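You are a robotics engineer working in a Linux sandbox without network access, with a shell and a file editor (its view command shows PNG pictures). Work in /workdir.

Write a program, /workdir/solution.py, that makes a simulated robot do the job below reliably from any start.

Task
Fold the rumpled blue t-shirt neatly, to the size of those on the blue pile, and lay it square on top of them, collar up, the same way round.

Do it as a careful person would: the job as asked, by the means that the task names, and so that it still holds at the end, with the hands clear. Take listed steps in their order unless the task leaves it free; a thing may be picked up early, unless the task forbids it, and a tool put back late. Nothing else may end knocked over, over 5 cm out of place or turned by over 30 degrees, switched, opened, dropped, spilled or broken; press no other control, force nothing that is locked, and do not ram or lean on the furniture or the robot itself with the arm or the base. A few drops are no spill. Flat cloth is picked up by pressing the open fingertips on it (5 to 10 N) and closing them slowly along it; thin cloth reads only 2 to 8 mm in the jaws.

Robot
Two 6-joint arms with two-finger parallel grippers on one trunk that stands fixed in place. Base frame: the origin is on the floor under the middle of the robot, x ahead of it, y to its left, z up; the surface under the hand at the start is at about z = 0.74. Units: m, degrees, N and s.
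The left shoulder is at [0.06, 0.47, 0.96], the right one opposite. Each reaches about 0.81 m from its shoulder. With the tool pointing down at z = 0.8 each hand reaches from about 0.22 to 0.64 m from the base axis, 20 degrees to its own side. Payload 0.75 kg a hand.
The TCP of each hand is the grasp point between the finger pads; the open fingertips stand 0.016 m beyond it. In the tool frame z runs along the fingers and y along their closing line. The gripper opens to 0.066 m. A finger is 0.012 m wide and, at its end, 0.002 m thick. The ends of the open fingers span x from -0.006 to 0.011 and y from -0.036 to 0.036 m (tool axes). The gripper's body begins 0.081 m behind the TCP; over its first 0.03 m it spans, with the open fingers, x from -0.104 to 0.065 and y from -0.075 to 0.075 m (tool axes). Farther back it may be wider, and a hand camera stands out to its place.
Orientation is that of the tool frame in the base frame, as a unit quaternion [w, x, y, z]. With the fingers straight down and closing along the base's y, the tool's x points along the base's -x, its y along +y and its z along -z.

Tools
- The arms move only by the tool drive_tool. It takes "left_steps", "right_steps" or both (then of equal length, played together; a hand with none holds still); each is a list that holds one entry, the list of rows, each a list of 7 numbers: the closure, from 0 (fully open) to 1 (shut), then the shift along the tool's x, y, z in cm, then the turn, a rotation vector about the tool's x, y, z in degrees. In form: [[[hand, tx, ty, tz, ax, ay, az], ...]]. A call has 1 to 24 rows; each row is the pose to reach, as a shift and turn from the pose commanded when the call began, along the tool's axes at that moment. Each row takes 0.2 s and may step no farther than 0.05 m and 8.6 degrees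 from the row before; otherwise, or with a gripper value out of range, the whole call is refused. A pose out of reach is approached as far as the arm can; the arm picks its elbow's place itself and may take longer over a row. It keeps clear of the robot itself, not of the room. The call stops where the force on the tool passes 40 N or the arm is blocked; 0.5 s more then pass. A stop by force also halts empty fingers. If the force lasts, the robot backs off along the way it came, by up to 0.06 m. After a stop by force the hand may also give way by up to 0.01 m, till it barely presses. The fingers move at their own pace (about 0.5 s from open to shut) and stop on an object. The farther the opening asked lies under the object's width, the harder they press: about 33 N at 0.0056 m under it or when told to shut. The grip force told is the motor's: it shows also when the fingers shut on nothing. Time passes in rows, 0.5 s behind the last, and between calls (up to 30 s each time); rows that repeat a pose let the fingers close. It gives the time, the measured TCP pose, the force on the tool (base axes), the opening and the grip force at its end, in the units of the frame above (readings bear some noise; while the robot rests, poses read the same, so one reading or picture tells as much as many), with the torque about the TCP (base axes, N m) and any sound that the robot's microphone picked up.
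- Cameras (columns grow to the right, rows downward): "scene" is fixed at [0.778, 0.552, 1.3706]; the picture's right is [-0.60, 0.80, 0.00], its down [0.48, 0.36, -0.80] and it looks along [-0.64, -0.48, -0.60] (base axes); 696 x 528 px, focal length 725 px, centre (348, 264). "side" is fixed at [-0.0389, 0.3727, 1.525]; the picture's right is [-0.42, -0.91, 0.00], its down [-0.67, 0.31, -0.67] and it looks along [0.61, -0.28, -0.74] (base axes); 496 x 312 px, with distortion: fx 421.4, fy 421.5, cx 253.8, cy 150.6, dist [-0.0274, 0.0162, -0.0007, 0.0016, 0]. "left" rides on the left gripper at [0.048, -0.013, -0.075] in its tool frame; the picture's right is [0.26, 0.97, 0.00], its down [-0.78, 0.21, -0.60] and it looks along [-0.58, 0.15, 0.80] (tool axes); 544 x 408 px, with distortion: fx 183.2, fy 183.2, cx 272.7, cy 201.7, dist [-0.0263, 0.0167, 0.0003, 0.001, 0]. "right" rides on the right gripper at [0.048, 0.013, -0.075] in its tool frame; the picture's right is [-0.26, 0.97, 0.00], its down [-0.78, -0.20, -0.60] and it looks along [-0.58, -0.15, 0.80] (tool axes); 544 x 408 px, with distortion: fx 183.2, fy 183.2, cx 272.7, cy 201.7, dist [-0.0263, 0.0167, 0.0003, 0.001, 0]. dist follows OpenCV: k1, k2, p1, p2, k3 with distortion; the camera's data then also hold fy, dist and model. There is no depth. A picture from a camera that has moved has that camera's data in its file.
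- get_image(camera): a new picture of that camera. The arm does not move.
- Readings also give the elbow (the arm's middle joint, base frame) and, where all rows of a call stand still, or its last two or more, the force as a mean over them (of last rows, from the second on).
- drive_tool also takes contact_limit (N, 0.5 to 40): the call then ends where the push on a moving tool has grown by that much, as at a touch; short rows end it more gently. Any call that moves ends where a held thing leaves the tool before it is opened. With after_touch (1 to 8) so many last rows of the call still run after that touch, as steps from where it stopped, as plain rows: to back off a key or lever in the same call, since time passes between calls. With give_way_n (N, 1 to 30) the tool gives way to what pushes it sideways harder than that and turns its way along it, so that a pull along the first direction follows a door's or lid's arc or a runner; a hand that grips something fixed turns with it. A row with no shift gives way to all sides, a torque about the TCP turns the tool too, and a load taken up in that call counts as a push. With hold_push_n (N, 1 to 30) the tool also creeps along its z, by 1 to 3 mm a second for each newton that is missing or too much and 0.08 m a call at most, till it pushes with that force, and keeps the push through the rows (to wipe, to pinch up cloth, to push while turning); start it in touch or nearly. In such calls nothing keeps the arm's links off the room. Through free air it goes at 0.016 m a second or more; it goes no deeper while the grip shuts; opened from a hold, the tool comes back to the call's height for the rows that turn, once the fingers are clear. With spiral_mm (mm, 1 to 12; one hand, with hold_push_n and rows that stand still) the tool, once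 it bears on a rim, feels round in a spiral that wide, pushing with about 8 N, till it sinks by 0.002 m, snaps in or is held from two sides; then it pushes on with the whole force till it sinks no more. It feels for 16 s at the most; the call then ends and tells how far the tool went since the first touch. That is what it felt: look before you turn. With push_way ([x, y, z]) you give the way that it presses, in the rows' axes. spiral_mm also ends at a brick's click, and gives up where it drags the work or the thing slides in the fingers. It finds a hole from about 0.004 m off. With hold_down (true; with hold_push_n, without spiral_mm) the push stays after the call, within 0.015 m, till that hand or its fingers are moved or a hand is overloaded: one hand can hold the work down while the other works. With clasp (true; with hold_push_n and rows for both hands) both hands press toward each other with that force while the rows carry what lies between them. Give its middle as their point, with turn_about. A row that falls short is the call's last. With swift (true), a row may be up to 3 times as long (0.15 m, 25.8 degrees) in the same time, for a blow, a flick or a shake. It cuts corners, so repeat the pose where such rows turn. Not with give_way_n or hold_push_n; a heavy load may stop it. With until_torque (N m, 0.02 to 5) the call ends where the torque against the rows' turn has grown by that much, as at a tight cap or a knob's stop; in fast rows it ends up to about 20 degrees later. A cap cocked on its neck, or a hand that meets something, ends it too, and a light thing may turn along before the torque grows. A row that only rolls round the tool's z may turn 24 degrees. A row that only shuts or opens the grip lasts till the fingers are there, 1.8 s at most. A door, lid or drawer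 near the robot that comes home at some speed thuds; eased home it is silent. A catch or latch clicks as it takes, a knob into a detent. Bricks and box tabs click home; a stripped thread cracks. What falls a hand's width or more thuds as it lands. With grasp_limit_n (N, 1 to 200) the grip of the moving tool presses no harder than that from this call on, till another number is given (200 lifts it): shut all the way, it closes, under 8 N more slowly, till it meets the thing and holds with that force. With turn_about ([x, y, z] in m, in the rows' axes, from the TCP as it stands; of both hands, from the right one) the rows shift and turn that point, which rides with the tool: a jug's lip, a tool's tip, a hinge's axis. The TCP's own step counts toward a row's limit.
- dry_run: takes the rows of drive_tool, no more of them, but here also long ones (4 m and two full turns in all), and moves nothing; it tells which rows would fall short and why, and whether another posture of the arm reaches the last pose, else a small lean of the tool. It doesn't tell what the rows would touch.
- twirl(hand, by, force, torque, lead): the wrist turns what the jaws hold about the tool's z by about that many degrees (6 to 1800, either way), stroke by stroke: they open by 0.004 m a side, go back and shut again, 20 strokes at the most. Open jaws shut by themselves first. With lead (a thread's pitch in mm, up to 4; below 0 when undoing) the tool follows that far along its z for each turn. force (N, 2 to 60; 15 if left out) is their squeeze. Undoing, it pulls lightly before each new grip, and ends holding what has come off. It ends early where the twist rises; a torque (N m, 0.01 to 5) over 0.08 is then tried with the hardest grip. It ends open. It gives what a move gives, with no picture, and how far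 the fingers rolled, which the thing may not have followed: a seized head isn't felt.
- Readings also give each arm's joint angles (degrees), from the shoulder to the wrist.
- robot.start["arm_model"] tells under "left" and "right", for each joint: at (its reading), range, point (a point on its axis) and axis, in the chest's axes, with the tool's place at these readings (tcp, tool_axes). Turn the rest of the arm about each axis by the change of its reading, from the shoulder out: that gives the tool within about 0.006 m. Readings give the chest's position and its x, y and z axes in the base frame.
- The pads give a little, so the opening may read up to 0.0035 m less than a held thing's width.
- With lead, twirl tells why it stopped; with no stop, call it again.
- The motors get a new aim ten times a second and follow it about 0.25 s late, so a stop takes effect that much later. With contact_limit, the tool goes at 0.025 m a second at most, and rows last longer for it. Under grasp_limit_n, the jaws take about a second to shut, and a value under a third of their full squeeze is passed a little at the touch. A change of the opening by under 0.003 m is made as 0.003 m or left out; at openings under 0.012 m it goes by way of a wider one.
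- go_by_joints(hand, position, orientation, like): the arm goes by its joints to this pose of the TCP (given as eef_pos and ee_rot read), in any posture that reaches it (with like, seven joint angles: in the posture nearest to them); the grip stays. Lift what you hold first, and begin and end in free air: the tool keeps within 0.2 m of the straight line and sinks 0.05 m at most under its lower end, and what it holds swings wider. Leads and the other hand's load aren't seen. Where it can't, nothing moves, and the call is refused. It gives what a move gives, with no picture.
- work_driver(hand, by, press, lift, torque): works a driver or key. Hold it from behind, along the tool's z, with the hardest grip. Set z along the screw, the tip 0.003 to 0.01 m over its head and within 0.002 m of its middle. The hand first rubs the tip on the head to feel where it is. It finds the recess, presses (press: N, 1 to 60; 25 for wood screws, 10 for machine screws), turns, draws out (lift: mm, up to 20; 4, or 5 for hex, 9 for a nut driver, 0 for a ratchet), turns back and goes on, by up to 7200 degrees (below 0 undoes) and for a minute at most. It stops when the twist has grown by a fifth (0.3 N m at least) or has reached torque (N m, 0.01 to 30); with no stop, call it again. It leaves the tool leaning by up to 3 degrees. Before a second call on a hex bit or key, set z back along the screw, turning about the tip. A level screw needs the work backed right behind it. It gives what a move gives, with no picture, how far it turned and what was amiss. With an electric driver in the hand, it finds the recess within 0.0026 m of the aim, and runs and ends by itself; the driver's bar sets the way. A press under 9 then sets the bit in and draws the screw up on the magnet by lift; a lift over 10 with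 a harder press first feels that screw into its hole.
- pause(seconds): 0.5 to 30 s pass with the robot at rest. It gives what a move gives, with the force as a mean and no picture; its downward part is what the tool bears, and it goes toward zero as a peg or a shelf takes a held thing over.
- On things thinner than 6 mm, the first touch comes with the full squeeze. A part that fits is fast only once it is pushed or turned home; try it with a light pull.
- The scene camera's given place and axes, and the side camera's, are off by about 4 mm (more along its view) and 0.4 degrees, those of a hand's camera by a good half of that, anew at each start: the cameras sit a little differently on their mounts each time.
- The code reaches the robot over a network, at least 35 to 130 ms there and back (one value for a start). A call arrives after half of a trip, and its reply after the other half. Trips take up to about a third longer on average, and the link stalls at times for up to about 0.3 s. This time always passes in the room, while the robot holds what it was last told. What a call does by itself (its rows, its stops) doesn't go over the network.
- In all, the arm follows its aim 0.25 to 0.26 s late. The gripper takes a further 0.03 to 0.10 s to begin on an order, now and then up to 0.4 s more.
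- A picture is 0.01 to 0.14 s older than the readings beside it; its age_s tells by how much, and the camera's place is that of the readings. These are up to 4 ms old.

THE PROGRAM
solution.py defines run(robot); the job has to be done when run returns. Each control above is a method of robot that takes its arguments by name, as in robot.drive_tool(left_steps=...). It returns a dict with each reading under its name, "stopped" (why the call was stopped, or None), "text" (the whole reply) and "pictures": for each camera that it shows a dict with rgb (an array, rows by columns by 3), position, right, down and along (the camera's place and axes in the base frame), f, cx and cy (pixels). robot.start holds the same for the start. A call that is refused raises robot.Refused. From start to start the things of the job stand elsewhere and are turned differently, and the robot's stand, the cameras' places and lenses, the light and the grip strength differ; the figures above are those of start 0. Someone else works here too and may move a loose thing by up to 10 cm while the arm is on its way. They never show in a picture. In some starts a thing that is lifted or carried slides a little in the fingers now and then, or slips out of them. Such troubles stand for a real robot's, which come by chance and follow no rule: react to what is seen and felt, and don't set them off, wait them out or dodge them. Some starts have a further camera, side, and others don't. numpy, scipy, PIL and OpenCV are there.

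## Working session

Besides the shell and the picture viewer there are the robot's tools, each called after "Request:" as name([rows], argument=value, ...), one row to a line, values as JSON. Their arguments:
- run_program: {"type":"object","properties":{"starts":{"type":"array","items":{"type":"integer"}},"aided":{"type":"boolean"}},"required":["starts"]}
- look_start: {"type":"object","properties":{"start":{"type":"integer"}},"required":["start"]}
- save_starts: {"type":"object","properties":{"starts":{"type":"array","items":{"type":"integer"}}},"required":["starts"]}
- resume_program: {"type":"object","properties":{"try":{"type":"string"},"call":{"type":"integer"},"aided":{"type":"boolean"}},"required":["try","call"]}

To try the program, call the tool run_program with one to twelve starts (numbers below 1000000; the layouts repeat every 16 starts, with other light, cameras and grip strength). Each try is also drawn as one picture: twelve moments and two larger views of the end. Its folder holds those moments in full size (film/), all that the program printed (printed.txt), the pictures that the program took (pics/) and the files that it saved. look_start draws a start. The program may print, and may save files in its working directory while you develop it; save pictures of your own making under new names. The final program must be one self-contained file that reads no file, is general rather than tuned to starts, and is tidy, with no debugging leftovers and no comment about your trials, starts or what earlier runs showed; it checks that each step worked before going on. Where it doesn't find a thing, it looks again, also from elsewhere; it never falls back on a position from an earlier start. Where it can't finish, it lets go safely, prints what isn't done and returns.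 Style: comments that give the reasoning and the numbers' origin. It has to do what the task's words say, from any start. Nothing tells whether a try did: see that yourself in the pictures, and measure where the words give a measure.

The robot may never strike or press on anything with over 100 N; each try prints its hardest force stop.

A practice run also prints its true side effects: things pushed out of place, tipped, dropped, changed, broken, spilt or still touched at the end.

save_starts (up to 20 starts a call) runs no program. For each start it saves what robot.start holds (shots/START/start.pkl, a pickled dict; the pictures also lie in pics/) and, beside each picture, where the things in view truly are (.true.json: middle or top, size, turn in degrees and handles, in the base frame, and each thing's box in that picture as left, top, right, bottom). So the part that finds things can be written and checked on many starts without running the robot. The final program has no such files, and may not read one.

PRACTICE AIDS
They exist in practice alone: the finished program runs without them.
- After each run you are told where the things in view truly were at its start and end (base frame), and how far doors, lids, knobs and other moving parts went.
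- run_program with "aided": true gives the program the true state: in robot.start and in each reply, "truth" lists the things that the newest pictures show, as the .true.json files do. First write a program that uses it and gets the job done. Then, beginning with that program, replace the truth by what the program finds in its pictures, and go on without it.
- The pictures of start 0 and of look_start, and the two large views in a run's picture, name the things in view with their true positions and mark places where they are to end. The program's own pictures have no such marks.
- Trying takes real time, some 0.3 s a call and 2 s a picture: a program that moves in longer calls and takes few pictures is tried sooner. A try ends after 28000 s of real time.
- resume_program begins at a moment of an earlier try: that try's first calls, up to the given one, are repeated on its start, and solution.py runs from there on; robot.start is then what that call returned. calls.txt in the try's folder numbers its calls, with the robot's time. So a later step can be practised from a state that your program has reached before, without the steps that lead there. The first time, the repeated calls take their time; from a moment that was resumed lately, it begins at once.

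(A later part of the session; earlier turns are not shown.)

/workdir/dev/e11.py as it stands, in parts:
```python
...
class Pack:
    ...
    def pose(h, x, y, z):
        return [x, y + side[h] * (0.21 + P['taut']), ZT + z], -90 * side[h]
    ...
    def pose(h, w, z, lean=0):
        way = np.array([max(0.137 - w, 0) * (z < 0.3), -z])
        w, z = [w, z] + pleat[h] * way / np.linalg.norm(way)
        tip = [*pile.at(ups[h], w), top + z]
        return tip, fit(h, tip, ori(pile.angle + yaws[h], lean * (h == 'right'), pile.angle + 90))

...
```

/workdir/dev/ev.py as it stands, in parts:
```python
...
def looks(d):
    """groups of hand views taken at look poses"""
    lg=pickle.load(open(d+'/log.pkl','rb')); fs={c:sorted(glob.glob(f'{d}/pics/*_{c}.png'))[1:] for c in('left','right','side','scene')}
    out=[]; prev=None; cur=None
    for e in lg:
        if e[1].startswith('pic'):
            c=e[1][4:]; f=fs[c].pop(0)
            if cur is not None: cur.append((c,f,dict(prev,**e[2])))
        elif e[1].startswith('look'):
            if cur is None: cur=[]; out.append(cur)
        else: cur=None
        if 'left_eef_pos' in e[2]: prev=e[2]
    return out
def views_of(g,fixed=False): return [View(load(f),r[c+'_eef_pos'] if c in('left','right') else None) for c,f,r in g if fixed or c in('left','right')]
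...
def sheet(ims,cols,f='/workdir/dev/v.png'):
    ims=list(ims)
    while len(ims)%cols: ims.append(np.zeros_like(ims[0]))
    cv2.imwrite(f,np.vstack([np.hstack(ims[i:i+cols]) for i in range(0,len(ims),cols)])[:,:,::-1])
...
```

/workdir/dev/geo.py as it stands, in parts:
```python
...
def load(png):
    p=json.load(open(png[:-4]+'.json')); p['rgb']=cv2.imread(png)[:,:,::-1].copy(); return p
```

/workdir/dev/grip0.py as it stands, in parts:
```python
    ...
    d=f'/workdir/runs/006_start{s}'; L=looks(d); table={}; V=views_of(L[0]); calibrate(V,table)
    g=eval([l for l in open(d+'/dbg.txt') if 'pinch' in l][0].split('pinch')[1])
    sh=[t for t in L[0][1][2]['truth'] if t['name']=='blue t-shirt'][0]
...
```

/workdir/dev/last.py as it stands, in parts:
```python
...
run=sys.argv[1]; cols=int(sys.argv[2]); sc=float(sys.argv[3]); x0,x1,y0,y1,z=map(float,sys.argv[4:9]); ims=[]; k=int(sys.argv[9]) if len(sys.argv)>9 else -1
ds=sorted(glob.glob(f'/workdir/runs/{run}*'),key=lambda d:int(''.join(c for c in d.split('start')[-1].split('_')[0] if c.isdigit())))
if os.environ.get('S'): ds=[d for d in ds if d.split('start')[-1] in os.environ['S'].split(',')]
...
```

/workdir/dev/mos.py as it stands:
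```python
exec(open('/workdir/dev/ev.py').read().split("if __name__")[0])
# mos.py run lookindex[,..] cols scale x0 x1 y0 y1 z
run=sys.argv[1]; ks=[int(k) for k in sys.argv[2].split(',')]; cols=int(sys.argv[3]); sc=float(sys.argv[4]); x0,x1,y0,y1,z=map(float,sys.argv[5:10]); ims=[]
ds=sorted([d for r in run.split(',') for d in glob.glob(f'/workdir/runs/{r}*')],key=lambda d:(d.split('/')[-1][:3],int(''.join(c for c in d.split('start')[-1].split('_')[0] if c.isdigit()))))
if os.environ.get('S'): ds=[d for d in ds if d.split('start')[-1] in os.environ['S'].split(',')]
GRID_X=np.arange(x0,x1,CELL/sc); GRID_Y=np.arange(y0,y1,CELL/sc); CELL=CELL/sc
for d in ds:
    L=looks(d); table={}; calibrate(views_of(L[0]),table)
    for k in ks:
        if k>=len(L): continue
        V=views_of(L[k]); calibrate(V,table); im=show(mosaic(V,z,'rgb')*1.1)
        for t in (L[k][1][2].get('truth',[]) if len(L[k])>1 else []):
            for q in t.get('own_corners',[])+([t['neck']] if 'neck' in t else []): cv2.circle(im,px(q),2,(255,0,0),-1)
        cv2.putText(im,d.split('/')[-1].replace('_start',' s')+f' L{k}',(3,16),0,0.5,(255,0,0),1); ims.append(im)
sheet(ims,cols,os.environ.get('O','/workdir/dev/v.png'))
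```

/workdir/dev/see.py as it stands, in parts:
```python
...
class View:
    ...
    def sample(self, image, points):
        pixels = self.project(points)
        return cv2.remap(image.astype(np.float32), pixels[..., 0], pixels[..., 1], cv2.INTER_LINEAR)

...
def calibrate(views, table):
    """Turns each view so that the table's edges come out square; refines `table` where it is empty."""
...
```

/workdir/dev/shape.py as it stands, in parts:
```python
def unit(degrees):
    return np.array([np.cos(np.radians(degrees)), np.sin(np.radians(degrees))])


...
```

View /workdir/dev/v.png

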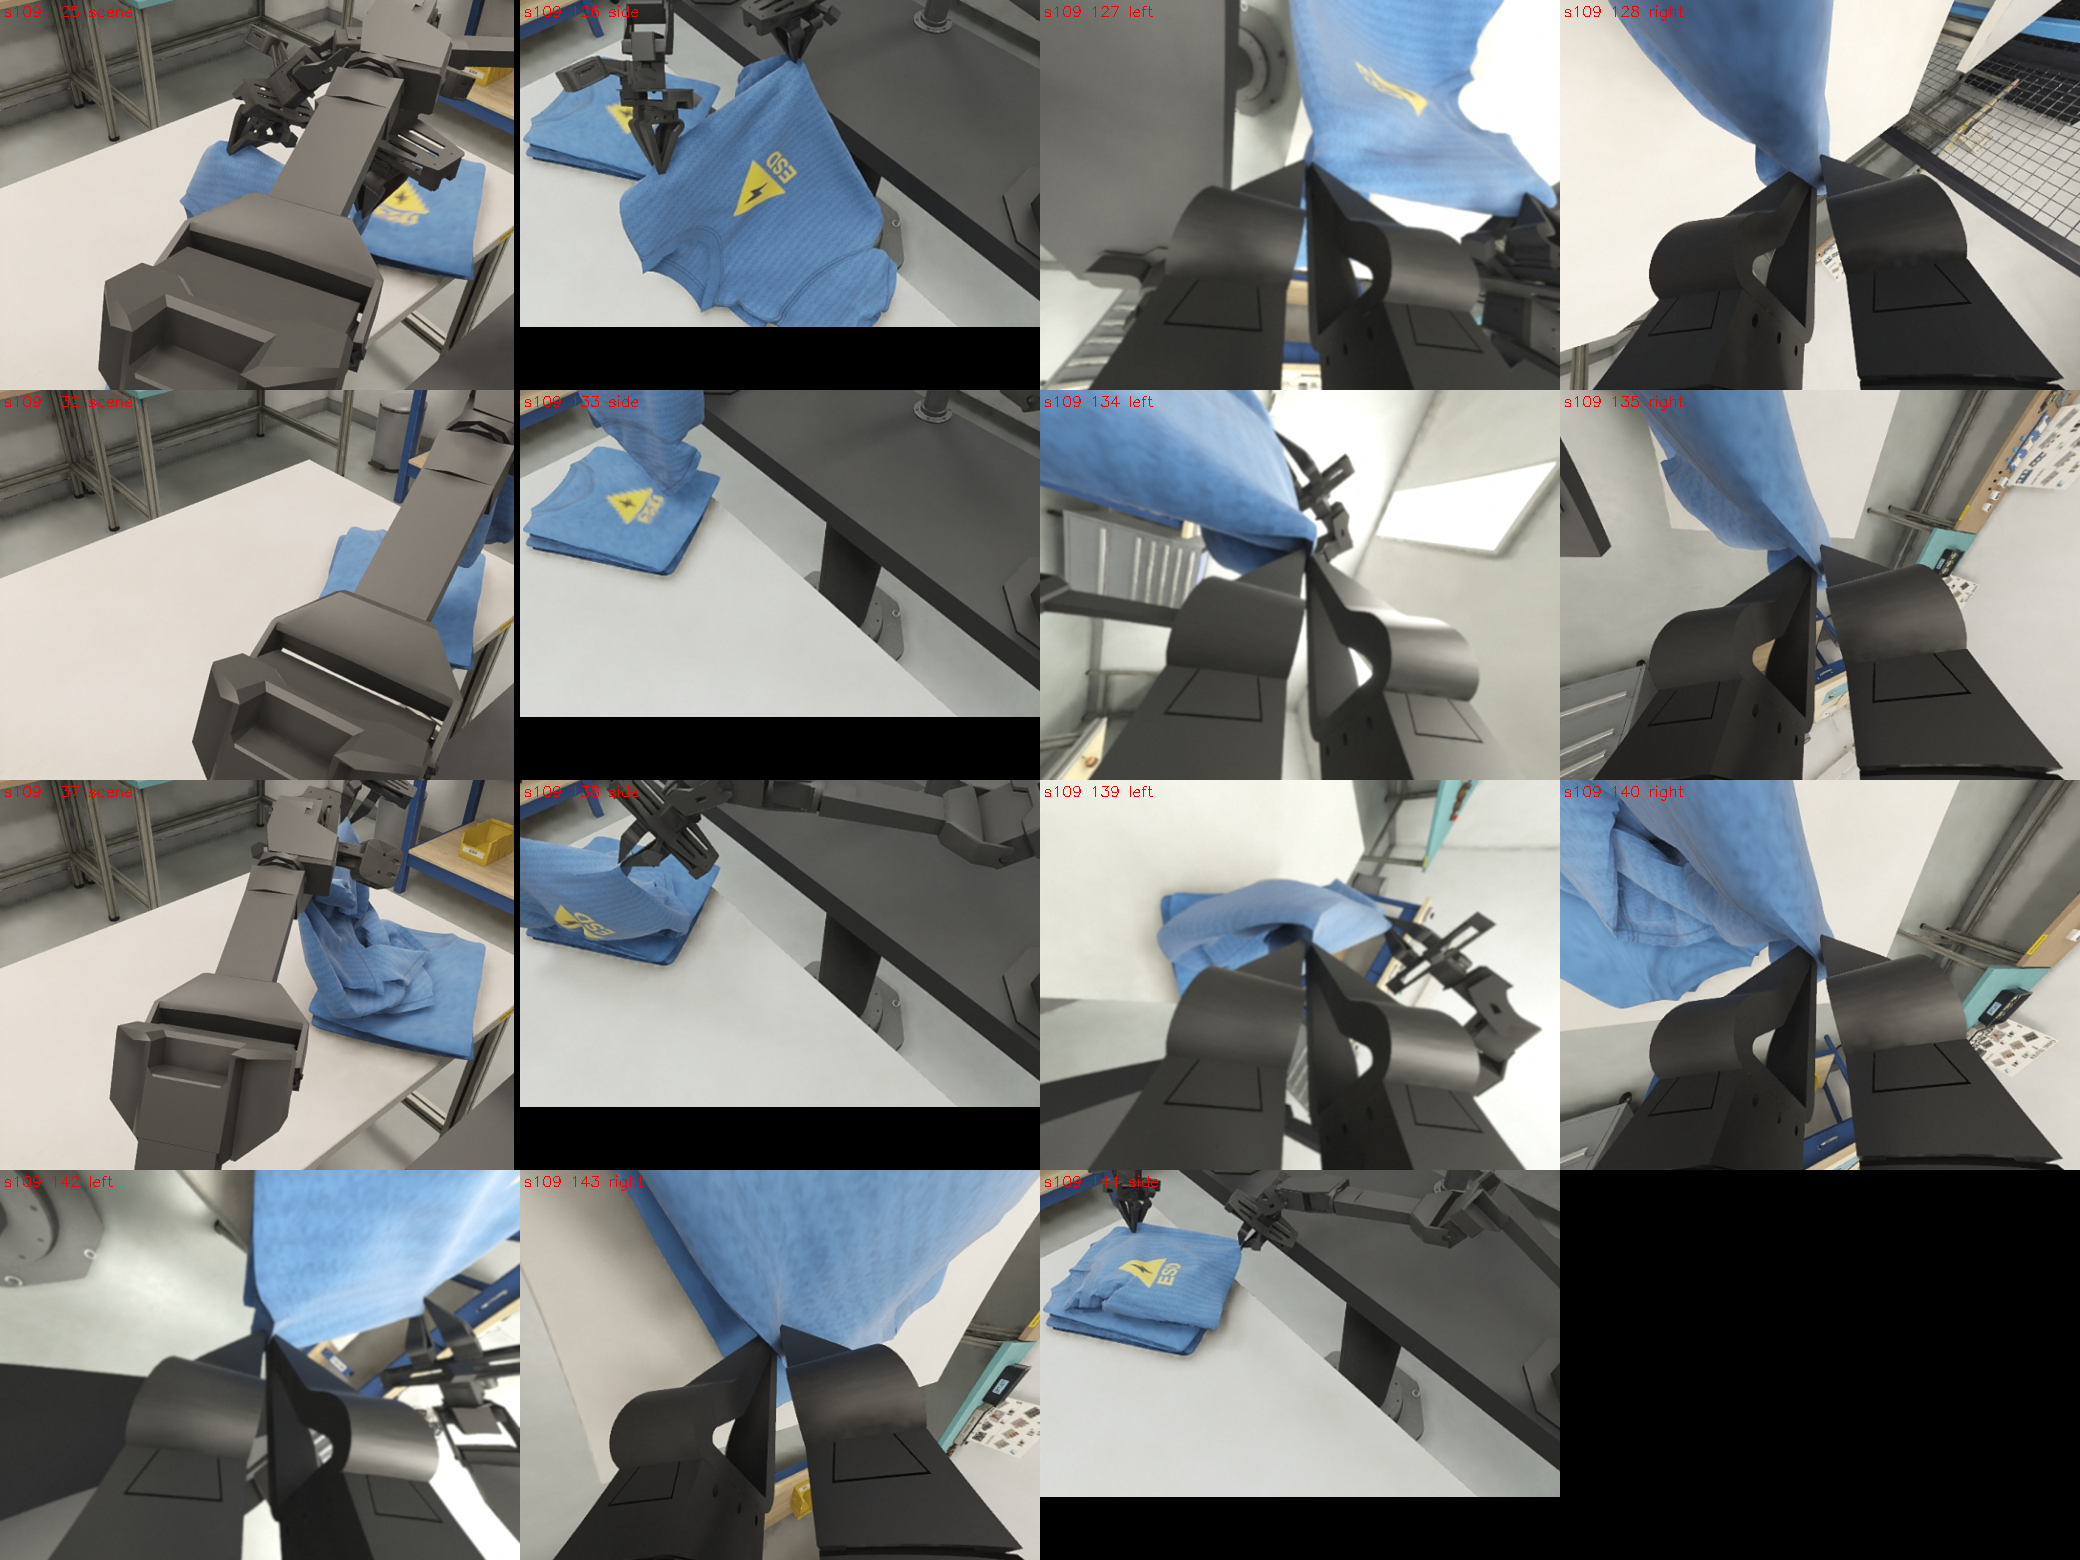

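```bash
cd /workdir; cat > dev/laid.py <<'EOF'
exec(open('/workdir/dev/ev.py').read().split("if __name__")[0])
import re
# laid.py run cols : the look after the lay, in the pile's frame
run=sys.argv[1]; cols=int(sys.argv[2]); ims=[]
ds=sorted(glob.glob(f'/workdir/runs/{run}*'),key=lambda d:int(''.join(c for c in d.split('start')[-1].split('_')[0] if c.isdigit())))
if os.environ.get('S'): ds=[d for d in ds if d.split('start')[-1] in os.environ['S'].split(',')]
for d in ds:
    t=open(d+'/dbg.txt').read(); m=re.search(r'laid on \[ *(\S+) +(\S+) *\] (\S+)\n\[(\d+)',t)
    if not m: continue
    cx,cy,a=map(float,m.groups()[:3]); n=int(m.group(4))
    lg=pickle.load(open(d+'/log.pkl','rb')); L=looks(d); table={}; calibrate(views_of(L[0]),table)
    tt=[e[2]['t'] for e in lg if e[0]==n][0]
    g=[g for g in L if g and g[0][2]['t']>=tt][0]
    V=[v for v,(c,f,r) in zip(views_of(g),[x for x in g if x[0] in('left','right')]) if c=='right']; calibrate(V,table)
    s=0.001; U,W=np.meshgrid(np.arange(0.26,-0.26,-s),np.arange(0.22,-0.22,-s),indexing='ij'); e=unit(a); l=unit(a+90)
    pts=np.stack([cx+U*e[0]+W*l[0],cy+U*e[1]+W*l[1],np.full_like(U,float(os.environ.get('Z',0.79)))],-1)
    tot=0;wt=1e-9
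    for v in V:
        way=pts-v.pose()[0]; w=((v.sample(~v.hidden,pts)>0.99)*(way[...,2]**2/np.sum(way**2,-1))**8)[...,None]; tot=tot+w*v.sample(v.rgb,pts); wt=wt+w
    im=np.clip(tot/wt*1.1,0,255).astype(np.uint8).copy()
    cv2.rectangle(im,(220-137,260-177),(220+137,260+177),(255,0,0),1)
    cv2.putText(im,d.split('/')[-1].replace('_start',' s'),(3,16),0,0.5,(255,0,0),1); ims.append(im)
sheet(ims,cols,os.environ.get('O','/workdir/dev/v.png'))
EOF
S=100,106,109 python dev/laid.py 013 3; O=dev/v2.png python dev/mos.py 013 0,1 4 0.9 0.1 0.9 -0.3 0.75 0.746
```

```text
Traceback (most recent call last):
  File "/workdir/dev/laid.py", line 15, in <module>
    s=0.001; U,W=np.meshgrid(np.arange(0.26,-0.26,-s),np.arange(0.22,-0.22,-s),indexing='ij'); e=unit(a); l=unit(a+90)
                                                                                                 ^^^^
NameError: name 'unit' is not defined
```

View /workdir/dev/v.png

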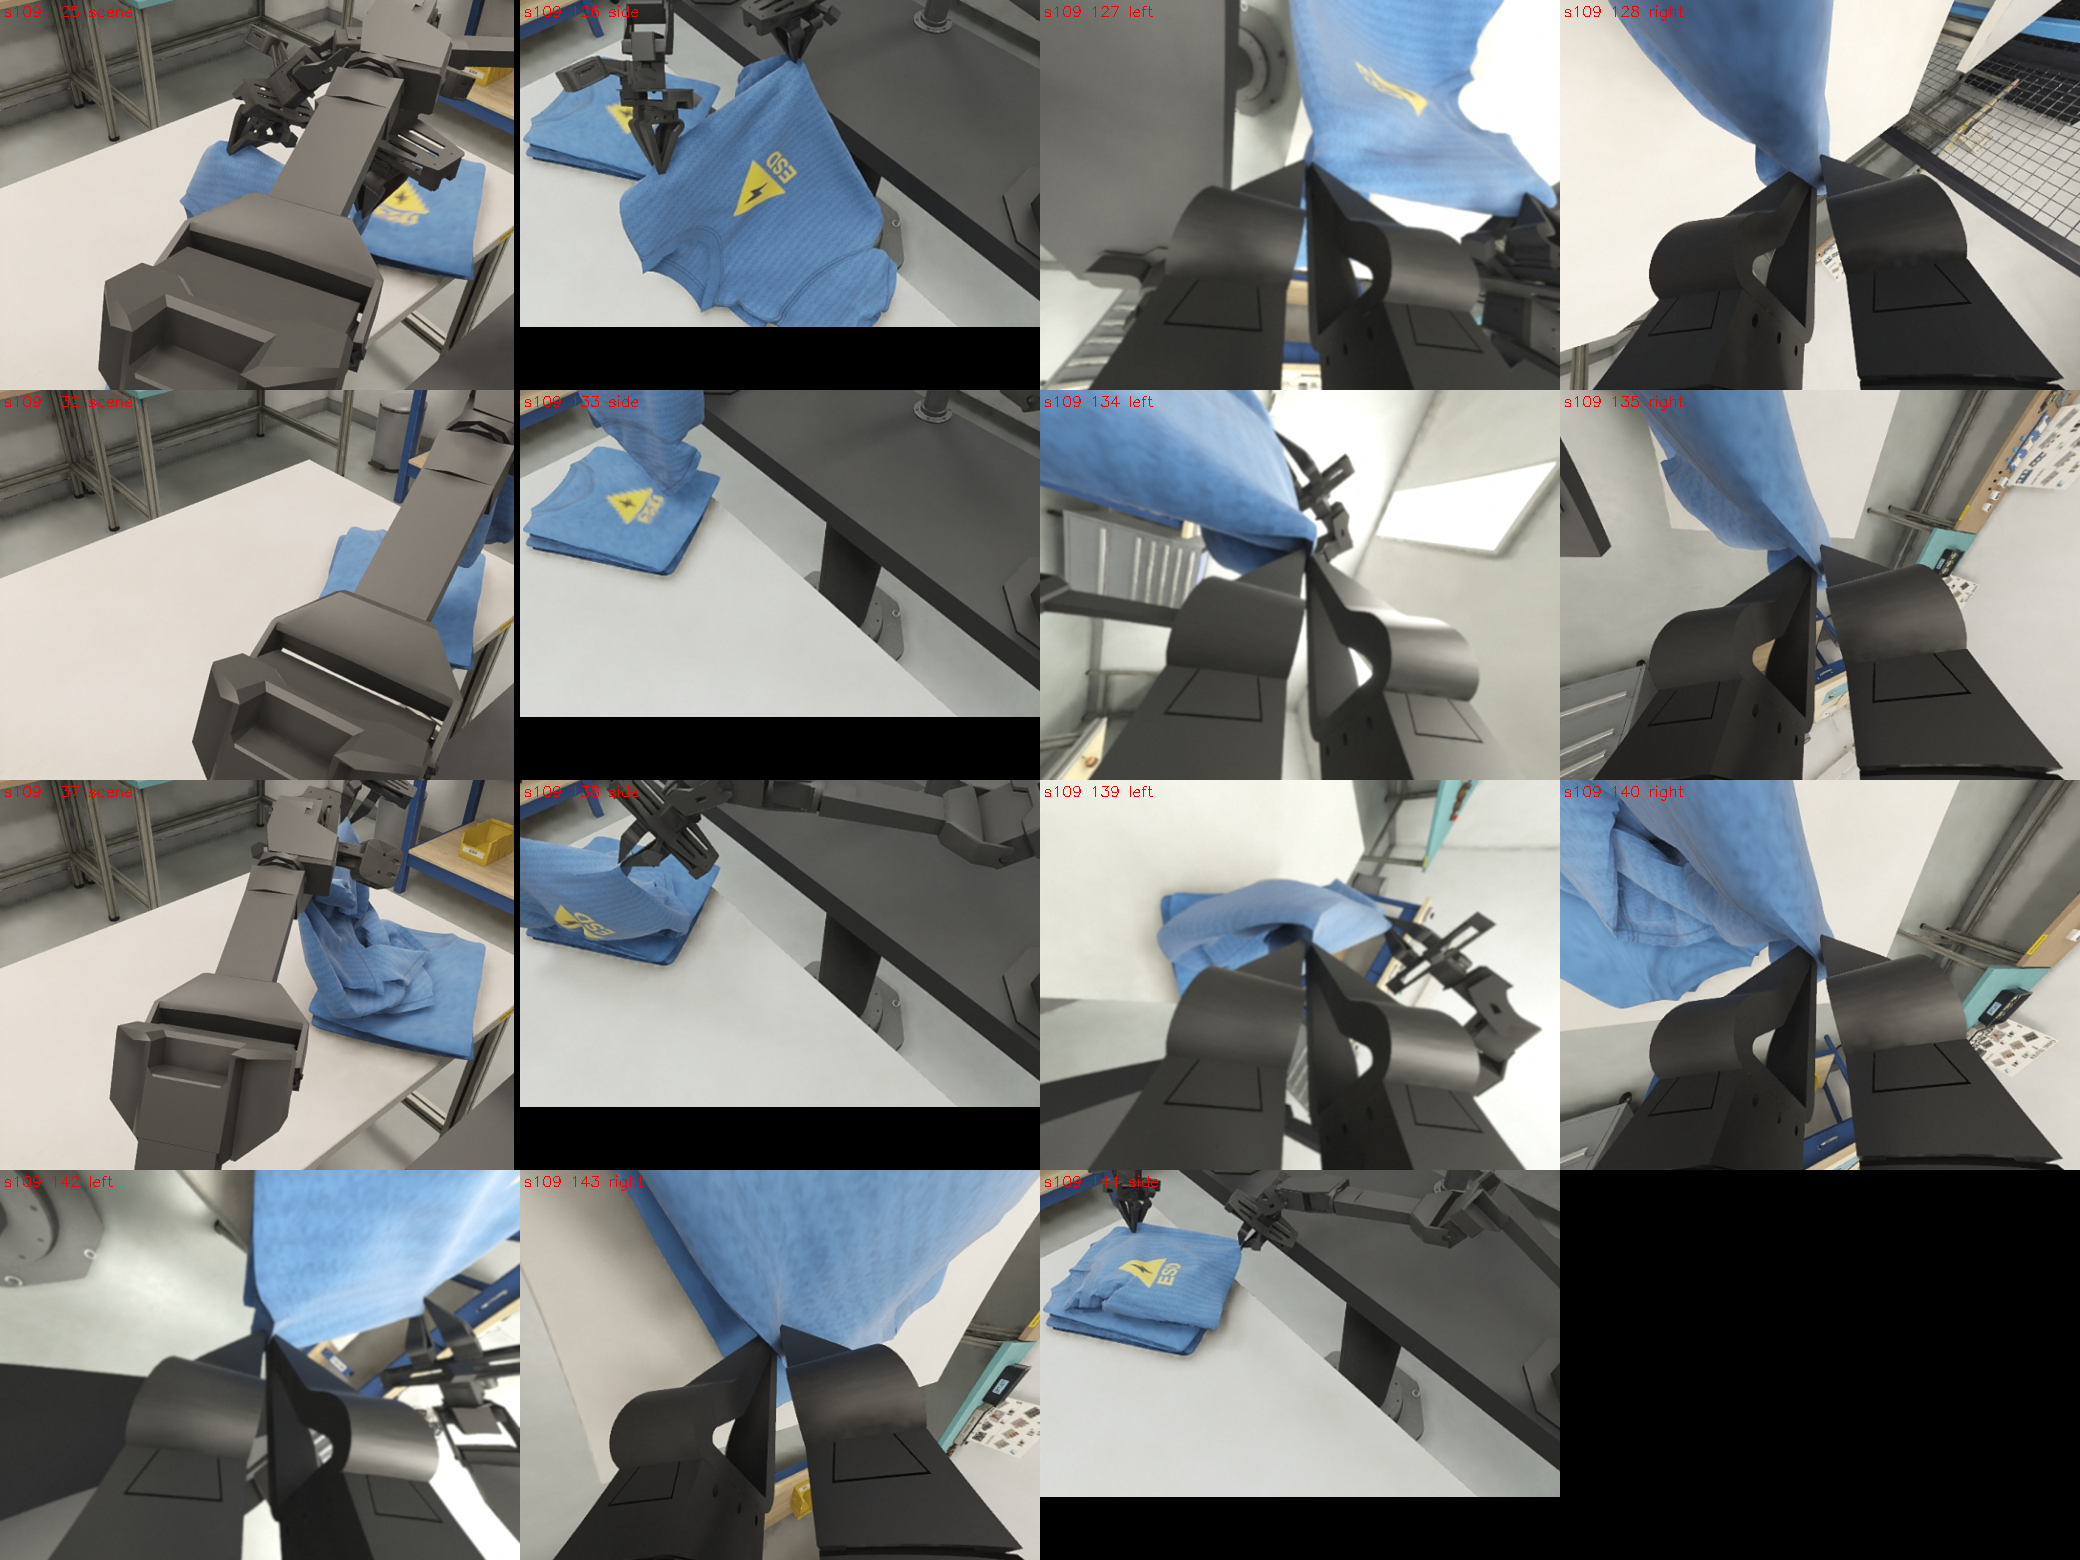

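View /workdir/dev/v2.png

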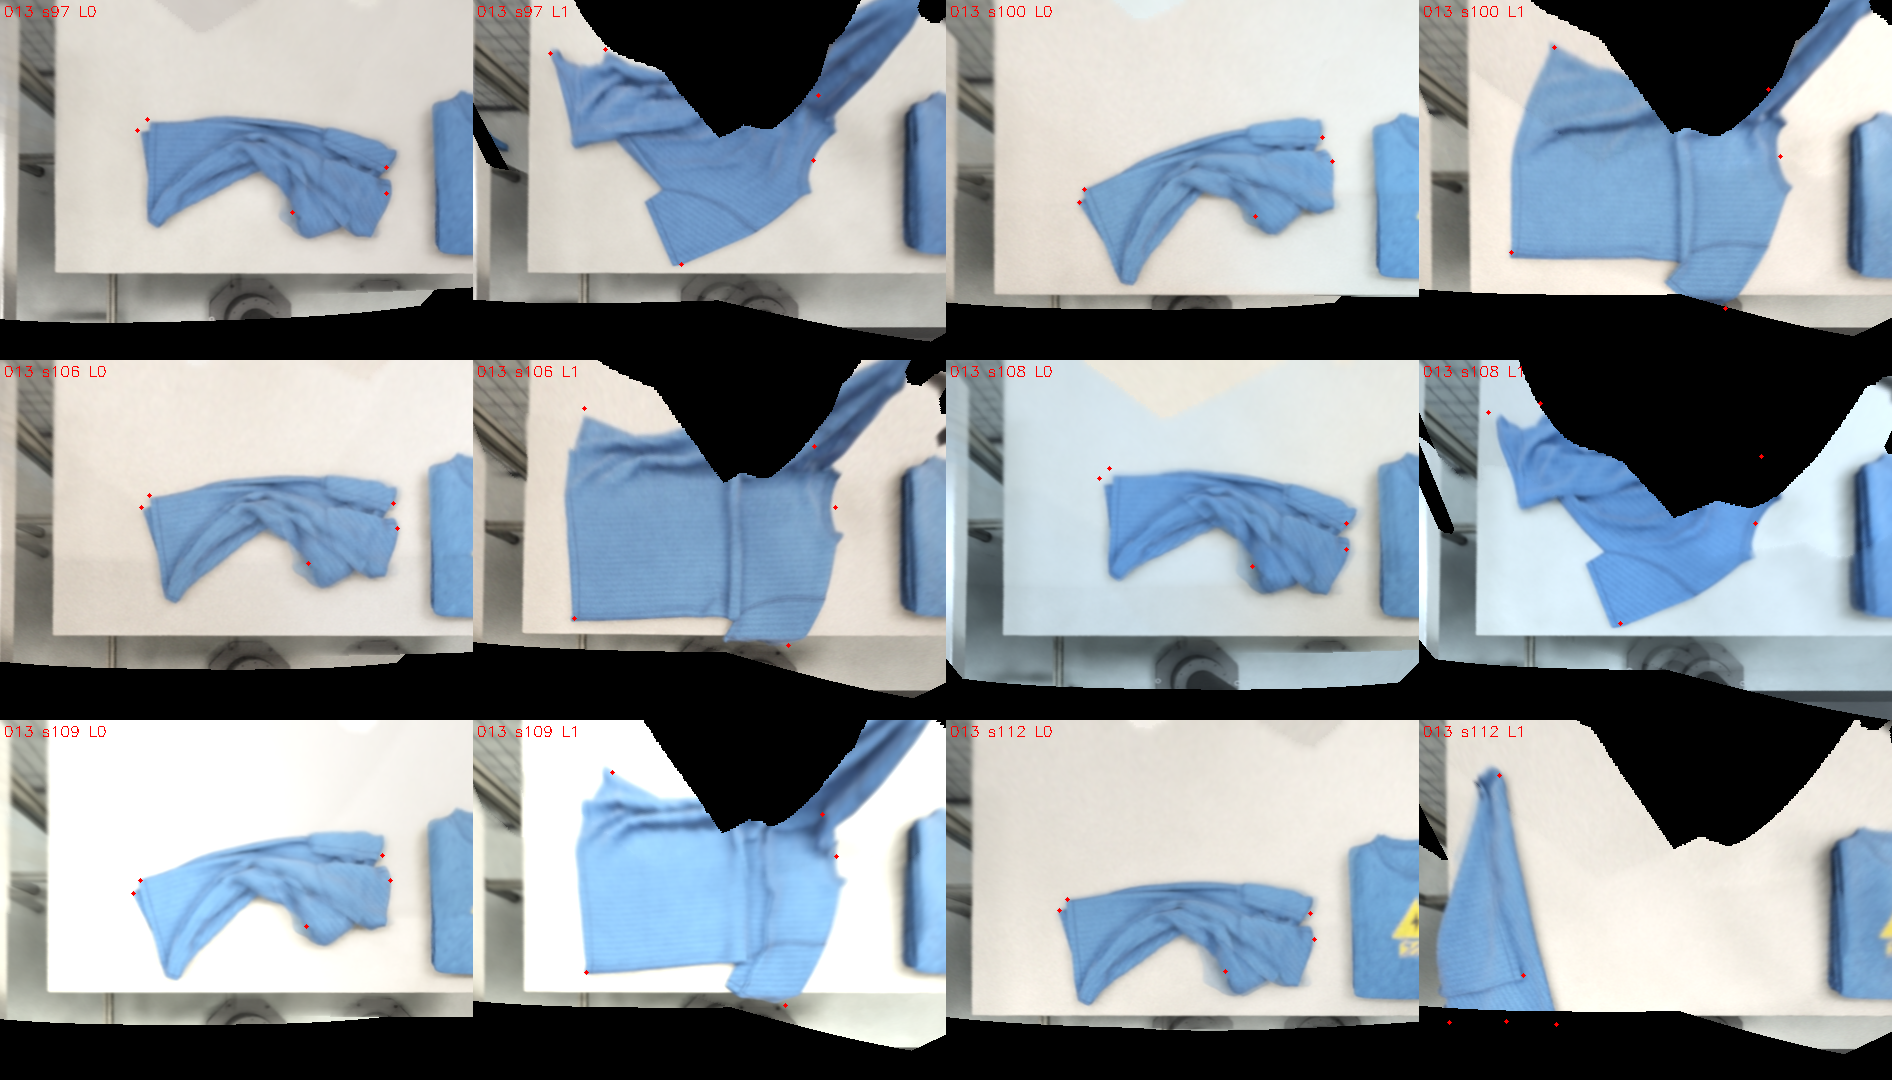

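```bash
cd /workdir; sed -i "1s#.*#exec(open('/workdir/dev/ev.py').read().split(\"if __name__\")[0]); exec(open('/workdir/dev/shape.py').read())#" dev/laid.py; grep -n "def unit" dev/*.py | head -3; S=100,106,109 python dev/laid.py 013 3; python - <<'EOF'
import pickle
for s,ns in ((112,(11,12,13)),(97,(24,25,26)),(108,(24,25,26,28))):
    lg=pickle.load(open(f'/workdir/runs/013_start{s}/log.pkl','rb'))
    for e in lg:
        if e[0] in ns and 'left_eef_pos' in e[2]:
            r=e[2]; print(s,e[0],e[1],r['stopped'],{k:r[k] for k in r if any(x in k for x in('eef_pos','force','width'))}, [ (k,r[k]) for k in r if k not in('text','truth','t','stopped') and not k.startswith(('left_','right_','chest'))])
EOF
cat runs/013_start112/printed.txt | head
```

```text
dev/shape.py:3:def unit(degrees):
112 11 shut None {'left_eef_pos': [0.4953, 0.4639, 0.7591], 'left_contact_force': [2.4, -3.0, 11.0], 'left_mean force': [2.2, -3.27, 10.79], 'left_gripper_width': 0.0089, 'left_grasp_force': 4.6, 'right_eef_pos': [0.3619, -0.0353, 0.7585], 'right_contact_force': [-2.1, -0.8, 9.6], 'right_mean force': [-0.73, -1.11, 9.18], 'right_gripper_width': 0.0056, 'right_grasp_force': 5.8} [("left joints allow a turn about the tool's z of", [170.0, -170.0]), ("right joints allow a turn about the tool's z of", [110.0, -240.0])]
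112 12 move stopped in row 19 (right hand): the held thing left the tool; the commanded pose is now the measured one {'left_eef_pos': [0.2006, 0.5832, 1.3588], 'left_contact_force': [0.2, 0.8, 4.2], 'left_gripper_width': 0.0033, 'left_grasp_force': 23.7, 'right_eef_pos': [0.2088, -0.0115, 1.3673], 'right_contact_force': [-2.8, -8.5, -14.3], 'right_gripper_width': 0.0, 'right_grasp_force': 21.8} [("left joints allow a turn about the tool's z of", [130.0, -210.0]), ("right joints allow a turn about the tool's z of", [100.0, -240.0]), ('stopped in row 19 (right hand)', 'the held thing left the tool; the commanded pose is now the measured one')]
112 13 move None {'left_eef_pos': [0.6973, 0.5755, 0.8588], 'left_contact_force': [-22.2, -2.9, -1.2], 'left_gripper_width': 0.0033, 'left_grasp_force': 23.1, 'right_eef_pos': [0.6544, -0.0062, 1.0658], 'right_contact_force': [-16.8, -12.3, -2.4], 'right_gripper_width': 0.0, 'right_grasp_force': 22.2} [("left joints allow a turn about the tool's z of", [160.0, -180.0]), ("right joints allow a turn about the tool's z of", [140.0, -210.0])]
97 24 shut None {'left_eef_pos': [0.4469, 0.0355, 0.7563], 'left_contact_force': [-1.7, 2.7, 9.0], 'left_mean force': [5.37, -4.87, 9.42], 'left_gripper_width': 0.0034, 'left_grasp_force': 8.9, 'right_eef_pos': [0.6633, -0.0098, 0.957], 'right_contact_force': [-4.2, -2.9, 0.7], 'right_mean force': [-5.68, -4.27, 0.09], 'right_gripper_width': 0.0022, 'right_grasp_force': 32.8} [("left joints allow a turn about the tool's z of", [260.0, -80.0])]
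97 25 move None {'left_eef_pos': [0.4543, 0.4058, 1.3855], 'left_contact_force': [1.4, -9.4, 8.0], 'left_gripper_width': 0.0028, 'left_grasp_force': 7.4, 'right_eef_pos': [0.4978, -0.0937, 1.3551], 'right_contact_force': [6.1, 13.0, 2.0], 'right_gripper_width': 0.0022, 'right_grasp_force': 33.0} [("left joints allow a turn about the tool's z of", [90.0, -250.0]), ("right joints allow a turn about the tool's z of", [50.0, -300.0])]
97 26 move stopped in row 1 (left hand): the held thing left the tool; the commanded pose is now the measured one {'left_eef_pos': [0.4794, 0.4317, 1.3929], 'left_contact_force': [5.1, -1.4, 10.9], 'left_gripper_width': 0.0006, 'left_grasp_force': 0.1, 'right_eef_pos': [0.4947, -0.1075, 1.3685], 'right_contact_force': [5.1, 5.4, 8.0], 'right_gripper_width': 0.0022, 'right_grasp_force': 32.6} [("left joints allow a turn about the tool's z of", [90.0, -260.0]), ("right joints allow a turn about the tool's z of", [40.0, -300.0]), ('stopped in row 1 (left hand)', 'the held thing left the tool; the commanded pose is now the measured one')]
108 24 shut None {'left_eef_pos': [0.4372, 0.0474, 0.7556], 'left_contact_force': [-6.9, 6.9, 9.0], 'left_mean force': [-6.51, 7.04, 8.7], 'left_gripper_width': 0.0033, 'left_grasp_force': 3.5, 'right_eef_pos': [0.6647, -0.0115, 0.9577], 'right_contact_force': [-7.7, -5.8, 0.1], 'right_mean force': [-10.59, -7.21, -0.33], 'right_gripper_width': 0.0033, 'right_grasp_force': 32.5} [("left joints allow a turn about the tool's z of", [260.0, -80.0])]
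108 25 move None {'left_eef_pos': [0.4561, 0.4091, 1.3813], 'left_contact_force': [-6.9, -8.6, -11.1], 'left_gripper_width': 0.0018, 'left_grasp_force': 32.7, 'right_eef_pos': [0.499, -0.0923, 1.3511], 'right_contact_force': [0.9, 7.2, -7.3], 'right_gripper_width': 0.0031, 'right_grasp_force': 31.8} [("left joints allow a turn about the tool's z of", [90.0, -250.0]), ("right joints allow a turn about the tool's z of", [50.0, -300.0])]
108 26 move None {'left_eef_pos': [0.477, 0.4175, 1.3915], 'left_contact_force': [-0.5, -10.3, 0.9], 'left_gripper_width': 0.0018, 'left_grasp_force': 31.5, 'right_eef_pos': [0.4916, -0.0941, 1.3609], 'right_contact_force': [11.4, 17.4, 7.5], 'right_gripper_width': 0.0031, 'right_grasp_force': 32.2} [("left joints allow a turn about the tool's z of", [90.0, -260.0]), ("right joints allow a turn about the tool's z of", [40.0, -300.0])]
```

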